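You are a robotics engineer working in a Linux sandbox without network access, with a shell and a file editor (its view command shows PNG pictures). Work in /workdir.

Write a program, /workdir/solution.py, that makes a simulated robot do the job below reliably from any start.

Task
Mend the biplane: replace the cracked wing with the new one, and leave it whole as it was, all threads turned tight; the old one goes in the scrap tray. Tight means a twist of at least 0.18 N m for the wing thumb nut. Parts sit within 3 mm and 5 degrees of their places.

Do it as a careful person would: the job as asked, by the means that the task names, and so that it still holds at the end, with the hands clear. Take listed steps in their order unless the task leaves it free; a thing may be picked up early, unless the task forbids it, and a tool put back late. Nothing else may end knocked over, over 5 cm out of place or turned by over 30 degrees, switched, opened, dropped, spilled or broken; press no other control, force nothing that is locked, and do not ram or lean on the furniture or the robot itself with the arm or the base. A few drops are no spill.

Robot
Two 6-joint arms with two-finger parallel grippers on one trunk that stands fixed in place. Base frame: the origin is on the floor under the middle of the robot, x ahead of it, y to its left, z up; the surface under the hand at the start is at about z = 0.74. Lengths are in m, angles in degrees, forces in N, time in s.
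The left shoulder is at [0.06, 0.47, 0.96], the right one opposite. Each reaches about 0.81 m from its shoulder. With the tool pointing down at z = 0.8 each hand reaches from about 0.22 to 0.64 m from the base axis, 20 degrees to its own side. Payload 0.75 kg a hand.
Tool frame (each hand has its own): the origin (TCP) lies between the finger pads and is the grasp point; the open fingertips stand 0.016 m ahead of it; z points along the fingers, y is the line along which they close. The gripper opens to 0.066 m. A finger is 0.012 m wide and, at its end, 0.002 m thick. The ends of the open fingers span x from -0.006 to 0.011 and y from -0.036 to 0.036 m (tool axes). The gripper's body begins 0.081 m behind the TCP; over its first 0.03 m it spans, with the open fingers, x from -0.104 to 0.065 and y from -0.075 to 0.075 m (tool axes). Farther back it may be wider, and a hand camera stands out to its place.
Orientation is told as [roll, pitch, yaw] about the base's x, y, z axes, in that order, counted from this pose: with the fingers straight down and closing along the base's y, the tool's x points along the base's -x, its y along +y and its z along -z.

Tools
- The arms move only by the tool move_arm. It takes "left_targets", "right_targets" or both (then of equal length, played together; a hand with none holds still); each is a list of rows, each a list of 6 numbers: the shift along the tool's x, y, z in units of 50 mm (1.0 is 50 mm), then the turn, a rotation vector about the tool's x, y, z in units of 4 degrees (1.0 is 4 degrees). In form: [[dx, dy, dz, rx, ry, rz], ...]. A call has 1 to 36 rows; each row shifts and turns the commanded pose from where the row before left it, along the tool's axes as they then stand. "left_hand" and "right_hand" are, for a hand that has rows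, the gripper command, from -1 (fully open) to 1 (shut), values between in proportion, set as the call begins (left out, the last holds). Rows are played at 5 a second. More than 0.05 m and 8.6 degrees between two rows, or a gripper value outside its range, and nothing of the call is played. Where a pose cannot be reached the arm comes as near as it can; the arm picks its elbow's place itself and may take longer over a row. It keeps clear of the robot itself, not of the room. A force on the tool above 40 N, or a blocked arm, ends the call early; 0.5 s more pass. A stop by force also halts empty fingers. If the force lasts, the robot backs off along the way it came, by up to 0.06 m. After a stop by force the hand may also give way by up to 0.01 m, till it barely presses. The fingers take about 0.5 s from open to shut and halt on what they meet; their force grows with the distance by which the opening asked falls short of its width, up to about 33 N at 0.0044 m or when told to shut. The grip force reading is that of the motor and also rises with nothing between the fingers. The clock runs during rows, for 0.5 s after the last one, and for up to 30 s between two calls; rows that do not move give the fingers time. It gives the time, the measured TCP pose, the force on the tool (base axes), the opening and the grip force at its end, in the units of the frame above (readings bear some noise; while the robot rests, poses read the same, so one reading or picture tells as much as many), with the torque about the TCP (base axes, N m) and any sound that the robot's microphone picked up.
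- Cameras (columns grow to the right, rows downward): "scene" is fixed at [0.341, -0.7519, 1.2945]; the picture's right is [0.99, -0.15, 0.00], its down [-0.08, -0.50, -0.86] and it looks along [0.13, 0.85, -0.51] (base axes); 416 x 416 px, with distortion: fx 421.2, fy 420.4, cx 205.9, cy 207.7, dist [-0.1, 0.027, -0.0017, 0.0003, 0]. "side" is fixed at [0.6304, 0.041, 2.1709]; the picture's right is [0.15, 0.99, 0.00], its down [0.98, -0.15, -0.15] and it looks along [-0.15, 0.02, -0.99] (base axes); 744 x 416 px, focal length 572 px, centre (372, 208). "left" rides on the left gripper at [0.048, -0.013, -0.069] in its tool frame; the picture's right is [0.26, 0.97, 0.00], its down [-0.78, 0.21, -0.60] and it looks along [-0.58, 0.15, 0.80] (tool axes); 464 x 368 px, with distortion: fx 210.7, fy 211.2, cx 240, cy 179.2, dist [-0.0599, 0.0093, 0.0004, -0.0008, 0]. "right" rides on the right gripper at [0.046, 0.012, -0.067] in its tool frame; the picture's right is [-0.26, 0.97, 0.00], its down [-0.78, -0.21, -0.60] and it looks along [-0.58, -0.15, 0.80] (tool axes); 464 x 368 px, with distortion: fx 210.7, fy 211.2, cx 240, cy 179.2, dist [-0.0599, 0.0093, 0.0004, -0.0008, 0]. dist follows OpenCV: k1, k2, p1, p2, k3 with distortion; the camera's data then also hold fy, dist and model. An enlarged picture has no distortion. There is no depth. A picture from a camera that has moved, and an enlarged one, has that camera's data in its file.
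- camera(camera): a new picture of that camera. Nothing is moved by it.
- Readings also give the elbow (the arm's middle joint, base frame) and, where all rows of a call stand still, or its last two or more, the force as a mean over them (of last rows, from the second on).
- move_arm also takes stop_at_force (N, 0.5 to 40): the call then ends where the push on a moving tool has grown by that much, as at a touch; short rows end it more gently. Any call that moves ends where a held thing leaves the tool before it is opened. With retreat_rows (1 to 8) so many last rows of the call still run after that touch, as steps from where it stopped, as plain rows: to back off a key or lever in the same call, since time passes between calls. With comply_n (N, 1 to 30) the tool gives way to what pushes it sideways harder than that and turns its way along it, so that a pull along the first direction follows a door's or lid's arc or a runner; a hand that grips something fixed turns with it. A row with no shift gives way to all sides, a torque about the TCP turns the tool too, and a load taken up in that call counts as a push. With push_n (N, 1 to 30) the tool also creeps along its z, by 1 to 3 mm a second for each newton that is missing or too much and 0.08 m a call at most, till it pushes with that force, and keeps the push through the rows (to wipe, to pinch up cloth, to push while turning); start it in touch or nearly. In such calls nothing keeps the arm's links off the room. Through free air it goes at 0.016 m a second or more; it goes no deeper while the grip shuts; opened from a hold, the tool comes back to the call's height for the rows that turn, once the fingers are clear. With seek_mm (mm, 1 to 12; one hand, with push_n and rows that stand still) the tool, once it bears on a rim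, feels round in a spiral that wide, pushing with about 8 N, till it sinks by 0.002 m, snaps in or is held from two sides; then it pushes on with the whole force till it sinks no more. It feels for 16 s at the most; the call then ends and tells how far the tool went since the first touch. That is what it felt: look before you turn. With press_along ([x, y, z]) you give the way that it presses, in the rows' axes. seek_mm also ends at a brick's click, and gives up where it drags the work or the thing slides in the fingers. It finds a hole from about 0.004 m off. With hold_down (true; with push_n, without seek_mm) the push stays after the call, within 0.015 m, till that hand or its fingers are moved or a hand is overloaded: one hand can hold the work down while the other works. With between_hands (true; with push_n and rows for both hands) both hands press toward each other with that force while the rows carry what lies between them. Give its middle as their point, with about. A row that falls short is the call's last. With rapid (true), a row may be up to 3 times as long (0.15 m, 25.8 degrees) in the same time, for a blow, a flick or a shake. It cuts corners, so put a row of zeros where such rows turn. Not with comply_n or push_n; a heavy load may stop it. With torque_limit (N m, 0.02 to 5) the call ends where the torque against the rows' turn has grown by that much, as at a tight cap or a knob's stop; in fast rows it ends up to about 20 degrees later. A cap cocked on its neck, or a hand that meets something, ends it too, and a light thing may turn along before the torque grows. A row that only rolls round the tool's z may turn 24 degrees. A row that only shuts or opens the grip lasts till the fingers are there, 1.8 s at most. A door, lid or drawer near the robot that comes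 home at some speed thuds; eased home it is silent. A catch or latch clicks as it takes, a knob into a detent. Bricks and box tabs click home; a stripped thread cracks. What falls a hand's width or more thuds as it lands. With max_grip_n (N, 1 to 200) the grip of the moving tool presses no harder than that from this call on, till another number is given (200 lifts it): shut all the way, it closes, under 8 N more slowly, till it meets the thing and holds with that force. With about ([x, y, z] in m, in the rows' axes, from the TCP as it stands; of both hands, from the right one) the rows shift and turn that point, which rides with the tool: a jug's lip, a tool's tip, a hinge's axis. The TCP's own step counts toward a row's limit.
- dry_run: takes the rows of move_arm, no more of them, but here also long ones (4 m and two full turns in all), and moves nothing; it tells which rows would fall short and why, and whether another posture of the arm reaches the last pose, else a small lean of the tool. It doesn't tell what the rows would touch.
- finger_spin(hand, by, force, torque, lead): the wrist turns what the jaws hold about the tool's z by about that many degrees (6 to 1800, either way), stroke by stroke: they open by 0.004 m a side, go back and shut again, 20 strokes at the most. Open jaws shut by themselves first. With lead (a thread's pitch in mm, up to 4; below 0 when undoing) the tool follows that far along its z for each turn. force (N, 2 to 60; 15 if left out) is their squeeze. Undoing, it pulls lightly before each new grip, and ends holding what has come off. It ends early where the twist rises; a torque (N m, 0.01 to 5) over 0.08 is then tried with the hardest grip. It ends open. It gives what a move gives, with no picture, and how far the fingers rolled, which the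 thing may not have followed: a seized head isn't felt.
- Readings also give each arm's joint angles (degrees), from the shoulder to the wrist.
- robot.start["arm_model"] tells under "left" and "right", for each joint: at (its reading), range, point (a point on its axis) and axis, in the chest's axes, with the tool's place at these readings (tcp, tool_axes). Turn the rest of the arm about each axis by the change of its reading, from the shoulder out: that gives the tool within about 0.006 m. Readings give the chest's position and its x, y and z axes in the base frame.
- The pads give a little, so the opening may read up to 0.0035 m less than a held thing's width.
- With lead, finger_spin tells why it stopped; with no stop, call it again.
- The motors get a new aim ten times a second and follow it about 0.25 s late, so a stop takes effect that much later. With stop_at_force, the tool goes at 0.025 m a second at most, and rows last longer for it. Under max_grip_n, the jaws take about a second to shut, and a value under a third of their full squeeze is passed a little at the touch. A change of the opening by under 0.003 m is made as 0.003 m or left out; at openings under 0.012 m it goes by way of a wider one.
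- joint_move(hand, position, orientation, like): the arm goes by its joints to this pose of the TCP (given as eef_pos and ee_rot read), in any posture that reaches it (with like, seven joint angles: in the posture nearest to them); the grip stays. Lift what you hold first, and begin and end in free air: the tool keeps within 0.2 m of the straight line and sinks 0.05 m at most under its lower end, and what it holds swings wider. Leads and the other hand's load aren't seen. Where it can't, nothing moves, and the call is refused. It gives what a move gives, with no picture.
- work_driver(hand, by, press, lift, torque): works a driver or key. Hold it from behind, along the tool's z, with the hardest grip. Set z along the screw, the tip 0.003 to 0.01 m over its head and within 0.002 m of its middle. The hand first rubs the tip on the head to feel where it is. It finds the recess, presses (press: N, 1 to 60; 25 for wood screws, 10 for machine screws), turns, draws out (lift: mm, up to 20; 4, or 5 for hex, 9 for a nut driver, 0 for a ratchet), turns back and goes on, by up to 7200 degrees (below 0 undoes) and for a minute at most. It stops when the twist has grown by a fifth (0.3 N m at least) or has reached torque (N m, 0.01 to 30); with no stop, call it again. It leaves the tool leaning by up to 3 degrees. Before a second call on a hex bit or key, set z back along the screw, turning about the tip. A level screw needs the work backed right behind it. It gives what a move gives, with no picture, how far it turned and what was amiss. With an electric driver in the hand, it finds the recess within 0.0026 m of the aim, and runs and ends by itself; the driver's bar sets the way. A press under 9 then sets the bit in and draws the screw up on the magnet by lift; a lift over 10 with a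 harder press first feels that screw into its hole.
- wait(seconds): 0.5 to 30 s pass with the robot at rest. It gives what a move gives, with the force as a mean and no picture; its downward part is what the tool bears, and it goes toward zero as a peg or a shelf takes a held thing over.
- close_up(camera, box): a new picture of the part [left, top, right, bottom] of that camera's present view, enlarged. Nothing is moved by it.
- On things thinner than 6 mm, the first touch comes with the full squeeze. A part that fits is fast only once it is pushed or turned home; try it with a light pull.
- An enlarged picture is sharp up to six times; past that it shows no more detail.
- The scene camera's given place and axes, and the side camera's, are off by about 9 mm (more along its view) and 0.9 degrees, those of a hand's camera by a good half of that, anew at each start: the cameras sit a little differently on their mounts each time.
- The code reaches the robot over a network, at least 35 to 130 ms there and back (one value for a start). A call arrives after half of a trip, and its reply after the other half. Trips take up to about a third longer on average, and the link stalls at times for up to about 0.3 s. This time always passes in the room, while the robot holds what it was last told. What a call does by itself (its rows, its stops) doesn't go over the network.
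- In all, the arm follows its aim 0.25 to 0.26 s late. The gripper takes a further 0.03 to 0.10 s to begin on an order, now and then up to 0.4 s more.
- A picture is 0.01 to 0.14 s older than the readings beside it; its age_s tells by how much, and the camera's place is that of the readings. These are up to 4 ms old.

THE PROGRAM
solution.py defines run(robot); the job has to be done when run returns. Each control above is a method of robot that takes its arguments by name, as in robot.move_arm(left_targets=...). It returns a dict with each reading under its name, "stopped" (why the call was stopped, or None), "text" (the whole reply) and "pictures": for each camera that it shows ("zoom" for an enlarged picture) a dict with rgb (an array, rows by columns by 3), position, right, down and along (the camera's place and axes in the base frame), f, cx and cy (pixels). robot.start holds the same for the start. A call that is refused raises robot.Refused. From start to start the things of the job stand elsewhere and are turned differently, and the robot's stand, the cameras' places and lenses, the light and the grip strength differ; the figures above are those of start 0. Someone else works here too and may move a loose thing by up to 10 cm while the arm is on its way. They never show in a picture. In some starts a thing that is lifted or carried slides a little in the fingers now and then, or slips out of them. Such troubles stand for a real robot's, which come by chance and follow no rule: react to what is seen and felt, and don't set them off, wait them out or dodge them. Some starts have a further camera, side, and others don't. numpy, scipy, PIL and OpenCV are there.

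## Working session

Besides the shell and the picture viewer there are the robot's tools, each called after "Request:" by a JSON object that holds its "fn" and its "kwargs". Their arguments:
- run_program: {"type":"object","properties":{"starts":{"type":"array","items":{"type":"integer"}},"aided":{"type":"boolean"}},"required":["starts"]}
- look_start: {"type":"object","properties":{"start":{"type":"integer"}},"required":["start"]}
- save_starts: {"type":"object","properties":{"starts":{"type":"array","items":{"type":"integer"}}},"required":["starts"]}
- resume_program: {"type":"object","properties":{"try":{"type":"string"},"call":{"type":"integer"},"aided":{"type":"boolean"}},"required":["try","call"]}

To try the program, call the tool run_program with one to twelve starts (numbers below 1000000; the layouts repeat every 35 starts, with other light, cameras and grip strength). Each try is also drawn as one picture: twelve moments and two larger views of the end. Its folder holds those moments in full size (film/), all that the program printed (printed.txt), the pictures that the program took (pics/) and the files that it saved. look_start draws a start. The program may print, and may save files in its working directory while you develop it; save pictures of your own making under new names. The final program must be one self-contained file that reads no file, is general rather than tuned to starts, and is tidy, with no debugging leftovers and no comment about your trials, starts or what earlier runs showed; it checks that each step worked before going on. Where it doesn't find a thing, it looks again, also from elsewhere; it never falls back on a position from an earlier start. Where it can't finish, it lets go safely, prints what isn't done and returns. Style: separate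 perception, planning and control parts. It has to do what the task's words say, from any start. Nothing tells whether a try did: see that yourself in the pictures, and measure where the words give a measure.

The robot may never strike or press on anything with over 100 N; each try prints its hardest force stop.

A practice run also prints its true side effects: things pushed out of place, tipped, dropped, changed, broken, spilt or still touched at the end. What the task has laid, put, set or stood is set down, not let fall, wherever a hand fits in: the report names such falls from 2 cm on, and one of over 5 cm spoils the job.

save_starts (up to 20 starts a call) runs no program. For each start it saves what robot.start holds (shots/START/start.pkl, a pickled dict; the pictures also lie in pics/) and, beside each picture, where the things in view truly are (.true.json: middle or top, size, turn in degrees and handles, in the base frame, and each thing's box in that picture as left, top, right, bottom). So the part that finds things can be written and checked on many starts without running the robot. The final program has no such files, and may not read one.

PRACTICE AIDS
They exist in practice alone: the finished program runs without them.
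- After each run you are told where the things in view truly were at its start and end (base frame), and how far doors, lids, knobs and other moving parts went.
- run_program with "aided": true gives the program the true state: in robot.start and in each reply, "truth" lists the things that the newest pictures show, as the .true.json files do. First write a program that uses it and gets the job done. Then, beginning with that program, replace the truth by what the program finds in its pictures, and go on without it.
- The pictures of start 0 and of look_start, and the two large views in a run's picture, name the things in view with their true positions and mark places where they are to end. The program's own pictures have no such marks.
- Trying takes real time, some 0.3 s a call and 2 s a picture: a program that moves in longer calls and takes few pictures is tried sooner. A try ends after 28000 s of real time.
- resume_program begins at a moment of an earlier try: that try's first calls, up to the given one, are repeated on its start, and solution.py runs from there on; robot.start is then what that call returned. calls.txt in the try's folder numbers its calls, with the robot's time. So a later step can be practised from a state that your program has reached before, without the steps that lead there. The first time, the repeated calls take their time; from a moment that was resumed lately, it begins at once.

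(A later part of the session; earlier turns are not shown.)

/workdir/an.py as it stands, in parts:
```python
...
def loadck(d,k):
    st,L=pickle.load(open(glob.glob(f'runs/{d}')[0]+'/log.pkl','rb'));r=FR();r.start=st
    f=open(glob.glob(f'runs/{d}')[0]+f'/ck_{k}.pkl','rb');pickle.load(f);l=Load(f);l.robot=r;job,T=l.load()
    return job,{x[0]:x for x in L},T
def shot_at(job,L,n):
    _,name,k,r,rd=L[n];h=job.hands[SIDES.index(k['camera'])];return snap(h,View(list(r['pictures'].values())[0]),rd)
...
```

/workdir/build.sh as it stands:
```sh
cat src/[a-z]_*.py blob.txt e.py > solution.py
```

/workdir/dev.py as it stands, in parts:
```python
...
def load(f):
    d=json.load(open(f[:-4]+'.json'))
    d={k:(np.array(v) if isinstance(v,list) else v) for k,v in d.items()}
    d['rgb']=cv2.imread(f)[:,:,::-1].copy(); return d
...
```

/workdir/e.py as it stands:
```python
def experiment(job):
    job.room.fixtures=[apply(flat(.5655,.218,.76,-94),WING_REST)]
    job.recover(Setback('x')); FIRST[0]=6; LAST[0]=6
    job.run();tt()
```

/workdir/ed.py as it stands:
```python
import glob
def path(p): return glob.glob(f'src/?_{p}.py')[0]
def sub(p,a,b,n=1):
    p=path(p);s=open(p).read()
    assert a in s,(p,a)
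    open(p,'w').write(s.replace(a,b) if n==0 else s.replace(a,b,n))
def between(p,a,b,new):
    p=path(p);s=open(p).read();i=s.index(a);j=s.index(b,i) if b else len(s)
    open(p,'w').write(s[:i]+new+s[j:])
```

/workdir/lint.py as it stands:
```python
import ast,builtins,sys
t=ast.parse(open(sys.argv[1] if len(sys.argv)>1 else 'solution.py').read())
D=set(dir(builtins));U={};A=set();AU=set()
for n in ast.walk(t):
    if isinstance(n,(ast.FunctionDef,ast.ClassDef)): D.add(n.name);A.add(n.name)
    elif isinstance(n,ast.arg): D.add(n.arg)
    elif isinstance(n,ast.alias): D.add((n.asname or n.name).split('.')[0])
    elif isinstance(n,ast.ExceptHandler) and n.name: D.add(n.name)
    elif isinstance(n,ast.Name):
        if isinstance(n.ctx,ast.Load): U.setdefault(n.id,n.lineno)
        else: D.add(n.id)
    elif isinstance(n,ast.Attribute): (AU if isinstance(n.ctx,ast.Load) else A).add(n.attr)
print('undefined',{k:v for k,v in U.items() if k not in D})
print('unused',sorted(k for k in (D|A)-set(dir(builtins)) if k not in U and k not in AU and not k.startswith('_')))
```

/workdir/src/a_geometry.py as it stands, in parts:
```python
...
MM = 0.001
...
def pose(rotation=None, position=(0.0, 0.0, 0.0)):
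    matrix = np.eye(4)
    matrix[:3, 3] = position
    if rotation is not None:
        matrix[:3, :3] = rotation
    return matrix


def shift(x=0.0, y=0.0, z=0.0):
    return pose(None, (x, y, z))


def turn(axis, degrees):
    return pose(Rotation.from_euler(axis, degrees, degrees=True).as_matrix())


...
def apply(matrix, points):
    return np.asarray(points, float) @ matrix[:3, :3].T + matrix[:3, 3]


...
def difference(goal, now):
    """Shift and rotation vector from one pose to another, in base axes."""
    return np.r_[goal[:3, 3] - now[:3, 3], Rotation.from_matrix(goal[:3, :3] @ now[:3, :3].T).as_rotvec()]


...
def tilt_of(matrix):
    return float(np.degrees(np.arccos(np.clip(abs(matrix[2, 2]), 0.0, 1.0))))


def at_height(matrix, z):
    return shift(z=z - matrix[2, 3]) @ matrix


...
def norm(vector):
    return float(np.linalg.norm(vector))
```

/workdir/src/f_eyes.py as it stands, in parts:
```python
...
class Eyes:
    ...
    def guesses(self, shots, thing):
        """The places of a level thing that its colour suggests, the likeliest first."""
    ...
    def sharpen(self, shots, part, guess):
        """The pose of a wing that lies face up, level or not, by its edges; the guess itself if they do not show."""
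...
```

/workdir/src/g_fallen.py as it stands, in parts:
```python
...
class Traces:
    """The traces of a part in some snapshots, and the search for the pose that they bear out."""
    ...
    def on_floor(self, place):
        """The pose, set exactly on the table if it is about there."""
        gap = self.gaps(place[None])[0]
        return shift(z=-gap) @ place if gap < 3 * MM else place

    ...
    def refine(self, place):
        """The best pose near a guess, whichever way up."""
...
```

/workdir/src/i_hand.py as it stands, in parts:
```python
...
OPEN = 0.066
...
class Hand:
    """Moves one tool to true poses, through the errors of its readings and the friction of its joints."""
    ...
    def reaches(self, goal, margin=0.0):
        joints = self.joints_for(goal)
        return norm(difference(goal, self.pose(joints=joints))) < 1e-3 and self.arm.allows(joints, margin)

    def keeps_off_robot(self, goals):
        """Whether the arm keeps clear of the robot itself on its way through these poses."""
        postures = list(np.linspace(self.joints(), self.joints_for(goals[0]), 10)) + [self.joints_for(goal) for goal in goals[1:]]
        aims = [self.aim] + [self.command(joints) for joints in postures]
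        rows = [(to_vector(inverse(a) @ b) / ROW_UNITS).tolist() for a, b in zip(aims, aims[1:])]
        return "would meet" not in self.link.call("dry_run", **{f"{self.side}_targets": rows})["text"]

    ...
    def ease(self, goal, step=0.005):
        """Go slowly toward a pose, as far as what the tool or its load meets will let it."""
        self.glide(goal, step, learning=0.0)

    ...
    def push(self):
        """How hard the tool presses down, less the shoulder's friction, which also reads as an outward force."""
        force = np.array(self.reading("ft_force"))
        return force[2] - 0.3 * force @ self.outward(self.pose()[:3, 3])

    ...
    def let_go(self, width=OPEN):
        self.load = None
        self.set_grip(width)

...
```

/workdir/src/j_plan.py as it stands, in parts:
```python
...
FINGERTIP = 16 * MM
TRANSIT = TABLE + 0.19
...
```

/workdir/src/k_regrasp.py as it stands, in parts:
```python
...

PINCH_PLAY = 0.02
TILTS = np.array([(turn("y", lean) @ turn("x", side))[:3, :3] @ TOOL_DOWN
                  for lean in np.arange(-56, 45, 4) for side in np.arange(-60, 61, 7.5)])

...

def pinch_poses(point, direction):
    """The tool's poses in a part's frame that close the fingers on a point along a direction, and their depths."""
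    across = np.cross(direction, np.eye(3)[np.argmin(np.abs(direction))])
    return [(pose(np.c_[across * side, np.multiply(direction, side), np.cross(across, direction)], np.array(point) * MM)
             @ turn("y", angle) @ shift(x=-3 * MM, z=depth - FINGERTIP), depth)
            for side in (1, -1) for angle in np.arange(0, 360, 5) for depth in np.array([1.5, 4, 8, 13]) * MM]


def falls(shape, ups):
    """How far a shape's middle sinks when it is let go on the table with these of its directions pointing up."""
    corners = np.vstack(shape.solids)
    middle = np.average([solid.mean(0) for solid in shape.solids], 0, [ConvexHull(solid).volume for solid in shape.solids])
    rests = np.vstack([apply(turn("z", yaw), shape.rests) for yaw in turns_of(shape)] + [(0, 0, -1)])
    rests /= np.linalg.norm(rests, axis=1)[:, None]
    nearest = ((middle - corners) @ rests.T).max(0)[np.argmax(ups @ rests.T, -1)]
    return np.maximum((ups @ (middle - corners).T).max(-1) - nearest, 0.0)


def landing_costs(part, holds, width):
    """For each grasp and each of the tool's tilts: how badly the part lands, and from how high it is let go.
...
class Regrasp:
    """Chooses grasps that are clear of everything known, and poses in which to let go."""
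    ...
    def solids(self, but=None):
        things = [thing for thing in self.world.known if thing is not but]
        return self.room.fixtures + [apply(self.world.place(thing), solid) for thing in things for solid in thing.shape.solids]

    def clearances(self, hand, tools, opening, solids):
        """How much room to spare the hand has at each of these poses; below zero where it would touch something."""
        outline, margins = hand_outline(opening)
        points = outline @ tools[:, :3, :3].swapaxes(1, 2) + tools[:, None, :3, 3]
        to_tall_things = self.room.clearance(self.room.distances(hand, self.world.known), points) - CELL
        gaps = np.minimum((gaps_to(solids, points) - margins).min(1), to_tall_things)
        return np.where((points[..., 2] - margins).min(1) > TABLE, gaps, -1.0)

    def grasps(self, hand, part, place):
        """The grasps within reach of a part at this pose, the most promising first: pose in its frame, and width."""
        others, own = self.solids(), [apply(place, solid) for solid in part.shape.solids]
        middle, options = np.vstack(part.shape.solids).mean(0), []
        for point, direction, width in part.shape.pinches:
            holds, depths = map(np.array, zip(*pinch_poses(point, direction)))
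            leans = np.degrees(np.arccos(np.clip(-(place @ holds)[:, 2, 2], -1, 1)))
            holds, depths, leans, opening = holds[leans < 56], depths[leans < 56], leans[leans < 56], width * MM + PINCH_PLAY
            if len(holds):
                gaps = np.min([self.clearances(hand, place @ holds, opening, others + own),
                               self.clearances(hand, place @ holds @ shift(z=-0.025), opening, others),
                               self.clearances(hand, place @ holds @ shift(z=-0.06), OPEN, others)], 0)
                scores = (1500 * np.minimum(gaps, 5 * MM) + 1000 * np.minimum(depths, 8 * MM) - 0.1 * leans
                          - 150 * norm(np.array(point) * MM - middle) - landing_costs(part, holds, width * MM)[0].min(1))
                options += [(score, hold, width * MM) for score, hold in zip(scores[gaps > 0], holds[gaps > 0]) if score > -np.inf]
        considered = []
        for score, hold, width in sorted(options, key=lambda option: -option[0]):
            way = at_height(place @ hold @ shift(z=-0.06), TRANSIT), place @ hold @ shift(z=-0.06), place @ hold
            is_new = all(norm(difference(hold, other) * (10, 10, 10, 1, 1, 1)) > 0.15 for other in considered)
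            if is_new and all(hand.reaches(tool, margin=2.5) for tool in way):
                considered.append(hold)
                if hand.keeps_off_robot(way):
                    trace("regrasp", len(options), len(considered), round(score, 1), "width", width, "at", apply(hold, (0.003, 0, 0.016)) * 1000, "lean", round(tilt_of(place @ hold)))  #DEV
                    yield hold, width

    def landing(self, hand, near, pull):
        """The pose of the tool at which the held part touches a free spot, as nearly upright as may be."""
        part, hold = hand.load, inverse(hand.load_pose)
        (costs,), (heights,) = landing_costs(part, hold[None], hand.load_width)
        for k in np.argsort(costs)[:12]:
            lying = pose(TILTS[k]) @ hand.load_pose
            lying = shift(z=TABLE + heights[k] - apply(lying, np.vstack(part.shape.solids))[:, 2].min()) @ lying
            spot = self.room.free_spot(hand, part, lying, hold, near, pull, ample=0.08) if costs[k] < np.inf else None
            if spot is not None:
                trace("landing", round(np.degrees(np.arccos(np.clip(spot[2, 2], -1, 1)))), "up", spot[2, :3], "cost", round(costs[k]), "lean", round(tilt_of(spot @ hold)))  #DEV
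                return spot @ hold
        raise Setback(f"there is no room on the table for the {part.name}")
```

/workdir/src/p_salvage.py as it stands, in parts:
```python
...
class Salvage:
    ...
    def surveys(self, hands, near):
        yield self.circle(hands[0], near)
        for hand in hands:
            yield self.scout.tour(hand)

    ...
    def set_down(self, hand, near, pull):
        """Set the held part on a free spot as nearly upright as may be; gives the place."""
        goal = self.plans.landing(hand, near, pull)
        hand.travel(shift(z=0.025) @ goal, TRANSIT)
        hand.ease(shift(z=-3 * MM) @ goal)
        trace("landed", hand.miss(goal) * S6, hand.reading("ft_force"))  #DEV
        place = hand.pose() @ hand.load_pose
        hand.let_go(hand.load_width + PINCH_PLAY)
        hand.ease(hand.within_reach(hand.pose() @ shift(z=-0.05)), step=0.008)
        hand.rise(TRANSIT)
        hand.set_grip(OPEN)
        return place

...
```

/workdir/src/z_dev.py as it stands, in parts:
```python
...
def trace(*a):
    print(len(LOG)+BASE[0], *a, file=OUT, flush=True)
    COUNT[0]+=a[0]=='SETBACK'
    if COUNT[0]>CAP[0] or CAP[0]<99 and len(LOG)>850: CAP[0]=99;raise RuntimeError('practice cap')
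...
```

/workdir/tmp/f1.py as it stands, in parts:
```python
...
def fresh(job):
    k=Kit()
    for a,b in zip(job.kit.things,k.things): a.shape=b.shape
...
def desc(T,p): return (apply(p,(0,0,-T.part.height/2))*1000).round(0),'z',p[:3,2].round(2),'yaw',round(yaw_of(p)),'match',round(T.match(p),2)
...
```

```bash
cd /workdir && cat > tmp/e7.py <<'EOF'
import sys; sys.path.insert(0,'.')
from ed import *
between('regrasp','def pinch_poses','def falls','''def pinch_poses(point, direction, width, skew):
    """The tool's poses in a part's frame that close the fingers on a point, `skew` off a direction; and their depths."""
    across = np.cross(direction, np.eye(3)[np.argmin(np.abs(direction))])
    lag = width * MM / 2 * abs(np.sin(np.radians(skew)))
    return [(pose(np.c_[across * side, np.multiply(direction, side), np.cross(across, direction)], np.array(point) * MM)
             @ turn("y", angle) @ turn("x", skew * side) @ shift(x=-3 * MM, z=depth + lag - FINGERTIP), depth)
            for side in (1, -1) for angle in np.arange(0, 360, 5) for depth in np.array([1.5, 4, 8, 13]) * MM]


''')
between('regrasp','    def grasps(self','    def landing(self','''    def clear_grasps(self, hand, part, place, skew):
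        """The grasps that touch nothing on the way to a part at this pose, best first: pose in its frame, and width."""
        others, own = self.solids(), [apply(place, solid) for solid in part.shape.solids]
        middle, options = np.vstack(part.shape.solids).mean(0), []
        for point, direction, width in part.shape.pinches:
            holds, depths = map(np.array, zip(*pinch_poses(point, direction, width, skew)))
            leans = np.degrees(np.arccos(np.clip(-(place @ holds)[:, 2, 2], -1, 1)))
            holds, depths, leans, opening = holds[leans < 56], depths[leans < 56], leans[leans < 56], width * MM + PINCH_PLAY
            if len(holds):
                gaps = np.min([self.clearances(hand, place @ holds, opening, others + own),
                               self.clearances(hand, place @ holds @ shift(z=-0.025), opening, others),
                               self.clearances(hand, place @ holds @ shift(z=-0.06), OPEN, others)], 0)
                scores = (1500 * np.minimum(gaps, 5 * MM) + 1000 * np.minimum(depths, 8 * MM) - 0.1 * leans
                          - 150 * norm(np.array(point) * MM - middle) - landing_costs(part, holds, width * MM)[0].min(1))
                options += [(score, hold, width * MM) for score, hold in zip(scores[gaps > 0], holds[gaps > 0]) if score > -np.inf]
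        return [option[1:] for option in sorted(options, key=lambda option: -option[0])]

    def grasps(self, hand, part, place, skew):
        """Those of the clear grasps that are within reach, each unlike the ones before."""
        considered = []
        for hold, width in self.clear_grasps(hand, part, place, skew):
            way = at_height(place @ hold @ shift(z=-0.06), TRANSIT), place @ hold @ shift(z=-0.06), place @ hold
            is_new = all(norm(difference(hold, other) * (10, 10, 10, 1, 1, 1)) > 0.15 for other in considered)
            if is_new and all(hand.reaches(tool, margin=1.5 if skew else 2.5) for tool in way):
                considered.append(hold)
                if hand.keeps_off_robot(way):
                    trace("regrasp", skew, len(considered), "width", width, "at", apply(hold, (0.003, 0, 0.016)) * 1000, "lean", round(tilt_of(place @ hold)))  #DEV
                    yield hold, width

''')
sub('salvage','''        for hand in hands:
            for hold, width in list(islice(self.plans.grasps(hand, traces.part, place), 1 + failures))[-1:]:''','''        for skew, hand in product(SKEWS, hands):
            for hold, width in list(islice(self.plans.grasps(hand, traces.part, place, skew), 1 + failures))[-1:]:''')
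sub('regrasp','PINCH_PLAY = 0.02\n','PINCH_PLAY = 0.02\nSKEWS = (0, 10, -10, 20, -20)\n')
EOF
python3 tmp/e7.py; grep -n "import" src/a_geometry.py
```

```text
1:from itertools import islice
3:import cv2
4:import numpy as np
5:from scipy.ndimage import map_coordinates
6:from scipy.spatial import ConvexHull
7:from scipy.spatial.transform import Rotation
```

```bash
cd /workdir && sed -i 's/from itertools import islice/from itertools import islice, product/' src/a_geometry.py && sh build.sh && python3 lint.py; cat > tmp/r2.py <<'EOF'
import sys,time; sys.path.insert(0,'.'); sys.path.insert(0,'tmp')
from an import *
from f1 import *
run,n='050*',int(sys.argv[1])
job,L,Tr=loadck(run,f'g{n}');fresh(job);part=job.kit.new_wing
calls=[k for k in range(n,0,-1) if k in L and L[k][1]=='camera'][:3]
shots=[shot_at(job,L,c) for c in calls[::-1]]
T=Traces(part,job.world,shots);G=T.guesses();p=T.refine(G[0]);print(desc(T,p))
p=T.on_floor(job.handler.eyes.sharpen(shots,part,p));print(desc(T,p),T.gaps(p[None]))
P=Regrasp(job.room)
Hand.keeps_off_robot=lambda s,g:True
for skew,hand in product(SKEWS,job.hands):
    t=time.time();g=list(islice(P.grasps(hand,part,p,skew),2));print(skew,hand.side,len(g),round(time.time()-t,1))
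EOF
python3 tmp/r2.py 285
```

```text
undefined {}
unused ['persistent_id', 'persistent_load', 'sys', 'time', 'truth']
refine new wing [0.909 0.347 0.996 1.   ] [14.277 -2.855 -0.98  -1.065]
(array([590., 241., 757.]), 'z', array([0.14, 0.06, 0.99]), 'yaw', -122, 'match', np.float64(0.89))
sharpen 258 [-2.388 -0.403  0.965  2.976  3.323 -0.882]
(array([588., 240., 757.]), 'z', array([0.19, 0.  , 0.98]), 'yaw', -122, 'match', np.float64(0.88)) [0.]
0 left 0 14.1
0 right 0 11.0
10 left 0 2.9
10 right 0 3.9
regrasp -10 1 width 0.046 at [28.     0.954 -8.41 ] lean 6
regrasp -10 2 width 0.046 at [28.     0.954 -8.41 ] lean 6
-10 left 2 1.9
-10 right 0 11.8
20 left 0 1.3
20 right 0 1.2
regrasp -20 1 width 0.046 at [73.776  3.204 -9.224] lean 39
regrasp -20 2 width 0.046 at [ 77.722   3.204 -11.502] lean 14
-20 left 2 1.3
-20 right 0 4.0
```

Request:
{"fn": "resume_program", "kwargs": {"try": "048_start100", "call": 279, "aided": true}}

```text
start 100: the program ran to its end; ended at 597 s after 80 calls; force stops 1, the hardest at 40 N; side effects: none; picture: runs/051_start100/film.png
truly, at the start (base frame, m): biplane fuselage middle [0.451, -0.084, 0.799], turned -166.0 degrees; new wing middle [0.563, 0.216, 0.757], turned -94.0 degrees; red cabin block middle [0.443, -0.051, 0.822], turned -166.0 degrees; upper wing middle [0.443, -0.051, 0.822], turned -166.0 degrees; wing thumb nut middle [0.443, -0.051, 0.852], turned -166.0 degrees; cracked wing middle [0.443, -0.051, 0.801], turned -166.0 degrees; scrap tray top [0.6, -0.35, 0.744], turned -90.0 degrees; wing rest middle [0.563, 0.216, 0.747], turned -94.0 degrees; scrap tray middle [0.6, -0.35, 0.751], turned -90.0 degrees
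truly, at the end (base frame, m): biplane fuselage middle [0.394, 0.001, 0.799], turned -162.0 degrees; new wing middle [0.383, 0.033, 0.801], turned 18.0 degrees; red cabin block middle [0.415, 0.221, 0.758], turned -120.0 degrees; upper wing middle [0.535, 0.519, 0.764], turned -1.0 degrees; wing thumb nut middle [0.51, 0.406, 0.746], turned 88.0 degrees; cracked wing middle [0.605, -0.348, 0.747], turned 90.0 degrees; scrap tray top [0.6, -0.35, 0.744], turned -90.0 degrees
```

```bash
cd /workdir && cut -c1-200 runs/051_start100/out.txt | grep -v -e 'no sight' | head -120
```

```text
280 move left [607.33 305.53 930.  ] [-0.47 -0.71 -0.32 -0.02  0.04 -0.06] [-3.9, 0.6, -1.5]
281 update biplane 145 0.65 [ 0.21  1.2   1.36 -0.22  0.7  -0.8 ] 5.4
281 update cabin 115 0.89 [ 3.72 -1.96 -2.9   1.23  1.73 -0.84] 4.3
282 move left [467.42 267.28 930.  ] [0.44 2.46 0.22 0.04 0.09 0.19] [-0.1, -0.4, -0.7]
283 update thumb nut 66 0.89 [ 3.04 -0.72 -1.23 -0.84 -0.43 -4.87] 1.4
283 update upper wing 99 0.93 [-3.91 -3.7   2.81 -0.41 -0.28 -0.31] 2.1
283 update cabin 117 0.93 [-0.3   1.36 -1.33  1.14 -8.18 -0.41] 528.5
283 update cabin 117 0.93 [-0.29  1.38 -1.33  1.14 -8.17 -0.41] 501.0
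284 move left [521.21 132.58 930.  ] [-0.14 -0.69 -2.43  0.18  0.21  0.01] [-12.5, 10.5, -3.6]
285 update biplane 36 0.77 [ 5.11 -1.31 -7.62  1.26  2.99 -0.16] 9.9
285 update thumb nut 60 0.69 [ -4.06  -1.85   3.92   1.53  -3.09 -15.55] 5.3
285 update cabin 57 0.89 [ 0.08  1.4   2.94 -0.02 -0.71  0.53] 1.5
285 refine new wing [0.9  0.36 1.   1.  ] [12.33 -2.04  2.65  2.77]
285 GUESS new wing centre [588. 237. 752.] yaw -122 tilt 5 match 0.85 truth [[0.582, 0.239, 0.756], -122.0, 12]
285 level? new wing 3 [589.4  241.85 765.65] 765.6 11.0 on stud False
285 sharpen 258 [ 0.24  3.28  4.69  4.19  7.78 -1.12]
286 regrasp 10 1 width 0.046 at [-28.    -0.95  -8.41] lean 6
287 move left [577.93 225.84 930.  ] [-0.62 -4.08  1.28 -0.28 -0.11 -0.17] [-7.6, 3.0, -3.2]
288 move left [577.93 225.84 829.63] [ 0.54  1.39 -0.37 -0.04  0.09  0.01] [11.7, -4.5, 0.1]
290 sharpen 260 [ 1.41 -3.45  4.66  4.49  8.66 -1.53]
290 polish [ 0.62  0.05  1.4  -0.69  0.43  0.27] 0.81 gap 1.3
291 move left [577.29 223.04 796.52] [ 0.32  1.69  0.33 -0.17 -0.01  0.22] [6.6, -3.6, -0.4]
293 sharpen 261 [ 0.67 -4.89  2.25  4.57  6.29 -0.96]
293 polish [ 0.04 -0.14 -0.38  0.77  0.47 -0.08] 0.81 gap 1.3
294 move left [576.06 220.17 771.14] [-1.35  0.22 -4.61  0.17  0.23 -0.35] [3.8, -1.1, 0.4]
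295 move left [576.06 220.17 771.14] [ 0.04 -0.43 -1.79  0.01 -0.05  0.01] [5.3, -0.9, 0.6]
298 move left [576.06 220.17 771.14] [-0.57 -0.   -0.72 -0.08 -0.    0.1 ] [-13.1, 4.7, 0.5]
298 servo 4 2 [-0.51 -0.25 -0.72] [-0.08 -0.    0.1 ]
299 gripped 0.0447 [-0.85  0.3  -0.99  0.02 -0.03 -0.2 ]
300 move left [578.76 222.61 801.95] [ 2.28 -0.64  9.   -0.27 -0.57 -0.03] [2.4, -1.6, -4.0]
301 move left [576.48 223.25 930.  ] [ 0.11 -1.2   0.13  0.02  0.02 -0.24] [9.3, -3.3, 1.5]
302 spot new wing [379.15 431.08 752.49] -90 0.015
302 landing 3 up [0.   0.04 1.  ] cost 11 lean 8
303 move left [380. 456. 930.] [ 1.2   1.57  2.26 -0.17  0.14 -0.36] [1.1, -0.5, 0.3]
304 move left [380. 456. 786.] [ 3.2  -1.45  2.28  0.24 -0.61 -0.01] [-3.3, 0.0, -1.1]
305 move left [380. 456. 758.] [ 0.44  0.86 -1.18  0.12 -0.31 -0.01] [-3.9, -0.4, 6.5]
305 landed [ 0.44  0.86  1.82  0.12 -0.31 -0.01] [-3.9, -0.4, 6.5]
306 CUT stops so far: 1, the hardest at 40 N | stopped in row 1 (left hand): the force on the tool passed its limit at 40 N (the readings are from after the stop); the commanded pose is now the measur
307 move left [383.89 454.98 810.03] [-2.2   0.09  1.18  0.08  0.47 -0.38] [1.0, -0.5, -0.8]
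308 move left [386.09 454.9  930.  ] [ 0.63 -1.14  0.43  0.18  0.68 -0.61] [-1.1, -0.4, -1.3]
310 move left [428.99 528.06 930.  ] [-1.16  0.85  2.89  0.21 -0.19 -0.11] [4.2, 0.3, -0.2]
311 update biplane 145 0.72 [-0.73  3.63  2.44 -0.96  1.05 -1.11] 16.8
311 update thumb nut 49 0.86 [ 1.    2.92 -1.02 -0.68 -0.21 -2.71] 4.5
311 update upper wing 229 0.93 [ 0.62  0.98  1.45 -1.67  1.35 -0.37] 32.3
311 update upper wing 229 0.93 [ 0.62  0.98  1.45 -1.67  1.35 -0.37] 30.5
311 update cabin 100 0.8 [ 5.17  4.49 -3.79  0.07 -0.94 -2.06] 15.8
312 move left [269.65 443.88 930.  ] [-2.01 -0.63  0.25  0.13  0.73 -0.1 ] [0.0, 1.1, 1.4]
313 update thumb nut 66 0.89 [ 1.12 -4.98 -5.11 -1.05 -0.6  -5.85] 1.0
313 update upper wing 225 0.84 [-9.78 -3.14  7.22  0.52  0.56  0.57] 44.3
313 update upper wing 225 0.84 [-9.8  -3.12  7.2   0.52  0.55  0.57] 28.0
314 move left [403.25 322.94 930.  ] [-0.52  1.12  1.94 -0.15 -0.42  0.19] [-1.5, 1.3, -3.1]
315 update thumb nut 66 0.89 [-0.11 -1.25 -3.85 -1.   -0.02 -8.37] 3.1
315 refine new wing [1.08 0.36 0.99 1.  ] [-2.59 -3.04 -2.47 -2.16]
315 GUESS new wing centre [379. 428. 743.] yaw -88 tilt 0 match 0.66 truth [[0.371, 0.428, 0.743], 91.0, 0]
315 level? new wing 3 [379.9  432.79 750.9 ] 750.9 3.2 on stud False
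315 FOUND new wing [379.9  432.79 746.  ] -90 0 truth [[0.371, 0.428, 0.743], 91.0, 0, [0.74, 0.746]]
315 ===== 6 put on the new wing t 534.8
316 move left [379.96 404.79 930.  ] [ 0.04  0.16 -0.87  0.24  0.33 -0.11] [-1.3, 0.6, -0.6]
317 move left [379.96 404.79 877.  ] [ 0.32  1.45  0.24  0.02 -0.04 -0.06] [-1.1, 0.5, -2.5]
318 update new wing 144 0.68 [-2.25 -3.89  6.37  0.21 -1.78  0.51] 27.2
318 update new wing 144 0.68 [-2.26 -3.9   6.34  0.21 -1.78  0.51] 25.0
319 move left [372.69 408.48 782.  ] [ 1.9  -1.63  3.15  0.12 -0.46 -0.22] [-2.8, 0.4, -2.0]
320 update new wing 184 0.62 [ 4.28 -1.08 -5.18  0.14  0.56  0.16] 61.6
320 update new wing 184 0.62 [ 4.29 -1.07 -5.16  0.13  0.56  0.16] 56.2
321 move left [371.99 403.31 757.  ] [-0.24  0.14  1.09 -0.23 -0.08  0.26] [0.8, -0.2, -0.6]
327 servo FAILED 6 0 [-1.57 -0.15 -0.12] [-0.25  0.13  0.15]
329 move left [373.6  403.04 777.15] [-1.44  0.55 -0.5   0.03  0.07  0.13] [2.5, -1.6, -1.2]
330 load new wing 229 0.96 [-0.04 -0.25 -0.92  0.47 -0.35  0.56]
331 move left [375.05 402.48 930.  ] [ 0.03  0.15 -2.76 -0.06  0.29  0.14] [0.2, 0.6, -1.9]
332 move left [367.05 -14.87 930.  ] [2.33 0.46 0.12 0.02 0.2  0.39] [-6.6, 10.6, -4.2]
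333 move left [372.4  -23.32 886.63] [ 2.94 -0.02  0.32 -0.14  0.17  0.1 ] [4.1, -6.8, 0.7]
334 load new wing 225 0.96 [ 0.02 -0.   -0.27  0.05 -0.19 -0.1 ]
334 update biplane 75 0.83 [-3.03  0.87  0.34  0.11 -0.35  0.48] 4.4
335 move left [360.47  24.99 887.06] [-0.25  0.05  6.69 -0.36 -0.29 -0.21] [8.9, -13.8, -0.5]
336 load new wing 207 0.84 [ 0.01 -0.01  0.14  0.07  0.12 -0.01]
336 update biplane 89 0.92 [ 0.68 -3.38 -0.66  1.2   0.16  0.33] 30.0
336 update biplane 89 0.92 [ 0.69 -3.4  -0.68  1.2   0.16  0.33] 6.5
337 move left [358.75  28.07 880.48] [ 0.4   0.15  2.72 -0.38 -0.07  0.09] [6.2, -9.6, -1.5]
338 load new wing 208 0.85 [ 0.    0.    0.04 -0.06  0.02 -0.01]
338 update biplane 89 0.9 [ 0.26 -0.38 -0.33  0.9   0.13  0.09] 5.5
339 move left [358.77  27.89 879.48] [-0.69 -1.31  1.91 -0.19 -0.11  0.37] [3.5, -6.7, -1.6]
346 servo 8 1 [ 0.24 -0.21 -0.27] [-0.43 -0.03  0.42]
347 load new wing 202 0.8 [ 0.01 -0.02  0.04 -0.06  0.03 -0.06]
347 update biplane 88 0.91 [-0.16 -1.   -0.58  1.45  0.56  0.16] 12.8
347 lined up 1 [-0.15  0.05 -0.2 ] [-0.04  0.25  0.48]
348 PROBE hover new wing off [-0.4  0.1] z [0.864, 0.871] yaw 0.0 tilt 0 plane [0.394, 0.001, 0.799] -162.0 0
350 load new wing 215 0.89 [-0.    0.03 -0.01 -0.07  0.03  0.06]
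350 dip new wing 4.4 off [0.22 0.23] pivot 0.8 [-8.0, 10.2, -1.2]
351 move left [358.01  29.11 813.95] [ 0.72  0.45 -2.8   0.15  0.11  0.19] [1.1, -1.5, -1.7]
352 load new wing 188 0.77 [-0.01 -0.   -0.13  0.01 -0.08 -0.05]
352 seat new wing 0.7 [1.1, -1.5, -1.7]
354 move left [357.3   28.76 856.84] [ 0.07 -1.15  0.26  0.2   0.21 -0.1 ] [5.3, -7.6, -1.4]
355 update new wing 178 0.88 [ 0.61  0.51 -0.2  -0.24  0.03 -0.17] 0.5
355 update biplane 131 0.86 [-0.12  0.49 -1.24  0.16 -0.46  0.08] 10.2
355 rise of new wing 177 0.2899295451779249
356 PROBE released new wing off [ 0.6 -0.2] z [0.798, 0.804] yaw 0.0 tilt 0 plane [0.394, 0.001, 0.799] -162.0 0
357 move left [357.35  29.77 930.  ] [-0.95  1.16 -1.44  0.    0.09 -0.22] [-3.7, 6.8, -3.9]
358 move left [ 347.1    45.18 1070.  ] [-0.56 -0.23 -2.48  0.39  0.08 -0.09] [-0.7, 1.7, -1.4]
359 move left [ 299.9  470.2 1070. ] [ 0.03 -0.76 -2.6   0.19  0.38  0.16] [-1.9, -0.3, -0.5]
359    truth [('biplane fuselage', [0.394, 0.001, 0.799], -162.0, 0), ('new wing', [0.383, 0.033, 0.801], 18.0, 0), ('red cabin block', [0.415, 0.221, 0.758], -120.0, 0), ('upper wing', [0.535, 0.519,
```

```bash
cd /workdir && python3 - <<'EOF'
import pickle,numpy as np
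st,L=pickle.load(open('runs/051_start100/log.pkl','rb'))
for n,name,k,r,rd in L:
    if 304<=n<=307: print(n,name,{a:(np.round(b,2).tolist() if a.endswith('targets') else b) for a,b in k.items()},'\n',r['text'][:900],'\n')
EOF
grep -l "force on the tool passed" runs/*/out.txt
```

```text
304 move_arm {'left_targets': [[0.06, 0.05, 0.73, 0.24, 0.07, -0.18], [0.06, 0.1, 0.56, 0.0, 0.04, -0.09], [0.05, 0.1, 0.56, 0.0, 0.05, -0.08], [0.05, 0.1, 0.56, 0.0, 0.06, -0.07], [0.05, 0.1, 0.56, -0.0, 0.08, -0.06], [0.0, 0.0, 0.0, 0.0, 0.0, 0.0], [-0.03, 0.08, -0.13, -0.26, -0.02, 0.01]]} 
 time: 516.1
left_eef_pos: [0.371, 0.4537, 0.785]
left_ee_rot: [-10.1, -2.6, -83.0]
left_ft_force: [-3.3, 0.0, -1.1]
left_torque: [0.04, -0.09, 0.02]
left_width: 0.0447
left_finger_force: 32.6
left_joint angles: [0.6, 20.8, 0.0, 121.7, 5.1, 47.3, -86.5]
left_elbow: [0.222, 0.4679, 1.2193]
right_eef_pos: [0.2971, -0.4734, 1.0688]
right_ee_rot: [-0.4, -0.5, -0.9]
right_ft_force: [-1.0, 0.0, -0.3]
right_torque: [0.02, 0.02, 0.01]
right_width: 0.0657
right_finger_force: 0.1
right_joint angles: [-0.5, -23.4, 0.0, 111.6, -0.4, 91.4, 0.4]
right_elbow: [-0.004, -0.469, 1.259]
left joints allow a turn about the tool's z of: [90.0, -260.0]
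chest position: [-0.0001, 0.0002, 0.9601]
chest axes: [[1.0, 0.0, 0.0], [0.0, 1.0, 0.0], [0.0, 0.0, 1.0]] 

305 move_arm {'left_targets': [[0.03, -0.06, 0.23, 0.27, 0.03, -0.03], [-0.0, 0.05, 0.07, -0.08, 0.01, -0.01], [-0.0, 0.05, 0.07, -0.08, 0.01, -0.01], [-0.0, 0.05, 0.07, -0.07, 0.01, -0.01], [0.0, 0.02, 0.08, -0.03, 0.02, -0.01], [0.0, 0.02, 0.08, -0.03, 0.02, -0.01], [-0.0, -0.0, 0.0, 0.0, 0.0, 0.0], [0.0, -0.03, -0.07, -0.05, -0.04, -0.0]]} 
 time: 518.2
left_eef_pos: [0.3737, 0.4524, 0.7604]
left_ee_rot: [-9.8, -2.2, -82.8]
left_ft_force: [-3.9, -0.4, 6.5]
left_torque: [0.08, -0.18, -0.03]
left_width: 0.0447
left_finger_force: 32.4
left_joint angles: [1.0, 24.9, 0.0, 121.5, 5.1, 43.1, -86.0]
left_elbow: [0.24, 0.4668, 1.207]
right_eef_pos: [0.2971, -0.4734, 1.0688]
right_ee_rot: [-0.4, -0.5, -0.9]
right_ft_force: [0.5, 0.5, 0.4]
right_torque: [0.01, 0.01, -0.01]
right_width: 0.0657
right_finger_force: 0.0
right_joint angles: [-0.5, -23.4, 0.0, 111.6, -0.4, 91.4, 0.4]
right_elbow: [-0.004, -0.469, 1.259]
left joints allow a turn about the tool's z of: [90.0, -260.0]
chest position: [-0.0003, 0.0001, 0.9601]
chest axes: [[1.0, 0.0, 0.0002], [0.0, 1.0, 0.0001], [-0.0002, -0.0001, 1.0]] 

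306 move_arm {'left_targets': [[0.0, 0.0, 0.0, 0.0, 0.0, 0.0]], 'left_hand': -1.0} 
 time: 519.1
left_eef_pos: [0.3707, 0.4522, 0.7618]
left_ee_rot: [-10.3, -2.0, -83.3]
left_ft_force: [-0.2, -0.4, 1.1]
left_mean force: [-3.73, 0.11, 7.25]
left_torque: [0.04, -0.31, -0.06]
left_width: 0.063
left_finger_force: 0.1
left_joint angles: [1.1, 24.6, 0.0, 121.7, 4.7, 43.7, -86.1]
left_elbow: [0.2391, 0.466, 1.2079]
right_eef_pos: [0.297, -0.4734, 1.0688]
right_ee_rot: [-0.4, -0.5, -0.9]
right_ft_force: [-1.0, -0.1, 0.7]
right_mean force: [0.3, -0.21, -0.12]
right_torque: [-0.03, -0.07, -0.01]
right_width: 0.0657
right_finger_force: 0.1
right_joint angles: [-0.5, -23.4, 0.0, 111.6, -0.4, 91.4, 0.4]
right_elbow: [-0.004, -0.469, 1.259]
left joints allow a turn about the tool's z of: [90.0, -260.0]
chest position: [-0.0004, -0.0, 0.9601]
chest axes: [[1.0, 0.0, 0.0004], [0.0, 1.0, 0.0002], [-0.0004, -0.0002, 1.0]]
stops so far: 1, the hardest at 40 N
stopped in row 1 (left hand):  

307 move_arm {'left_targets': [[-0.03, 0.08, -0.27, -0.26, -0.06, 0.05], [-0.01, -0.0, -0.14, 0.0, -0.02, 0.02], [-0.01, -0.0, -0.14, 0.0, -0.02, 0.02], [-0.01, -0.0, -0.14, 0.0, -0.02, 0.02], [-0.01, -0.0, -0.14, 0.0, -0.02, 0.02], [-0.01, -0.0, -0.14, 0.0, -0.02, 0.02], [-0.01, -0.0, -0.14, 0.0, -0.02, 0.02], [0.0, 0.0, 0.0, 0.0, 0.0, 0.0], [0.02, -0.07, 0.13, 0.26, 0.04, -0.02]]} 
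 time: 521.5
left_eef_pos: [0.3802, 0.4505, 0.8101]
left_ee_rot: [-9.9, -2.7, -83.4]
left_ft_force: [1.0, -0.5, -0.8]
left_torque: [-0.02, 0.17, -0.01]
left_width: 0.0516
left_finger_force: 0.0
left_joint angles: [1.0, 18.0, 0.0, 119.2, 4.9, 52.4, -86.0]
left_elbow: [0.209, 0.467, 1.227]
right_eef_pos: [0.2971, -0.4734, 1.0688]
right_ee_rot: [-0.4, -0.5, -0.9]
right_ft_force: [-0.3, -0.2, -0.5]
right_torque: [-0.01, 0.02, 0.01]
right_width: 0.0657
right_finger_force: 0.0
right_joint angles: [-0.5, -23.4, 0.0, 111.6, -0.4, 91.4, 0.4]
right_elbow: [-0.004, -0.469, 1.259]
left joints allow a turn about the tool's z of: [90.0, -260.0]
chest position: [-0.0001, 0.0002, 0.9601]
chest axes: [[1.0, 0.0, 0.0], [0.0, 1.0, 0.0], [0.0, 0.0, 1.0]]
stops so far: 1, the hardest at 40 N 

runs/027_start48/out.txt
runs/027_start50/out.txt
runs/027_start52/out.txt
runs/035_start72/out.txt
runs/038_start78/out.txt
runs/042_start78/out.txt
runs/051_start100/out.txt
```

```bash
cd /workdir && cat > tmp/e8.py <<'EOF'
import sys; sys.path.insert(0,'.')
from ed import *
sub('salvage','''        place = hand.pose() @ hand.load_pose
        hand.let_go(hand.load_width + PINCH_PLAY)''','''        place = hand.pose() @ hand.load_pose
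        if hand.push() > 3.0 and tilt_of(goal) > 3.0:
            hand.ease(shift(z=2.5 * MM) @ hand.pose())
        hand.let_go(hand.load_width + PINCH_PLAY)''')
EOF
python3 tmp/e8.py; cp e_run.py e.py; : > blob.txt; sh build.sh; python3 lint.py; cat e.py
```

```text
undefined {}
unused ['persistent_id', 'persistent_load', 'sys', 'time', 'truth', 'tt']
def experiment(job):
    job.run()
```

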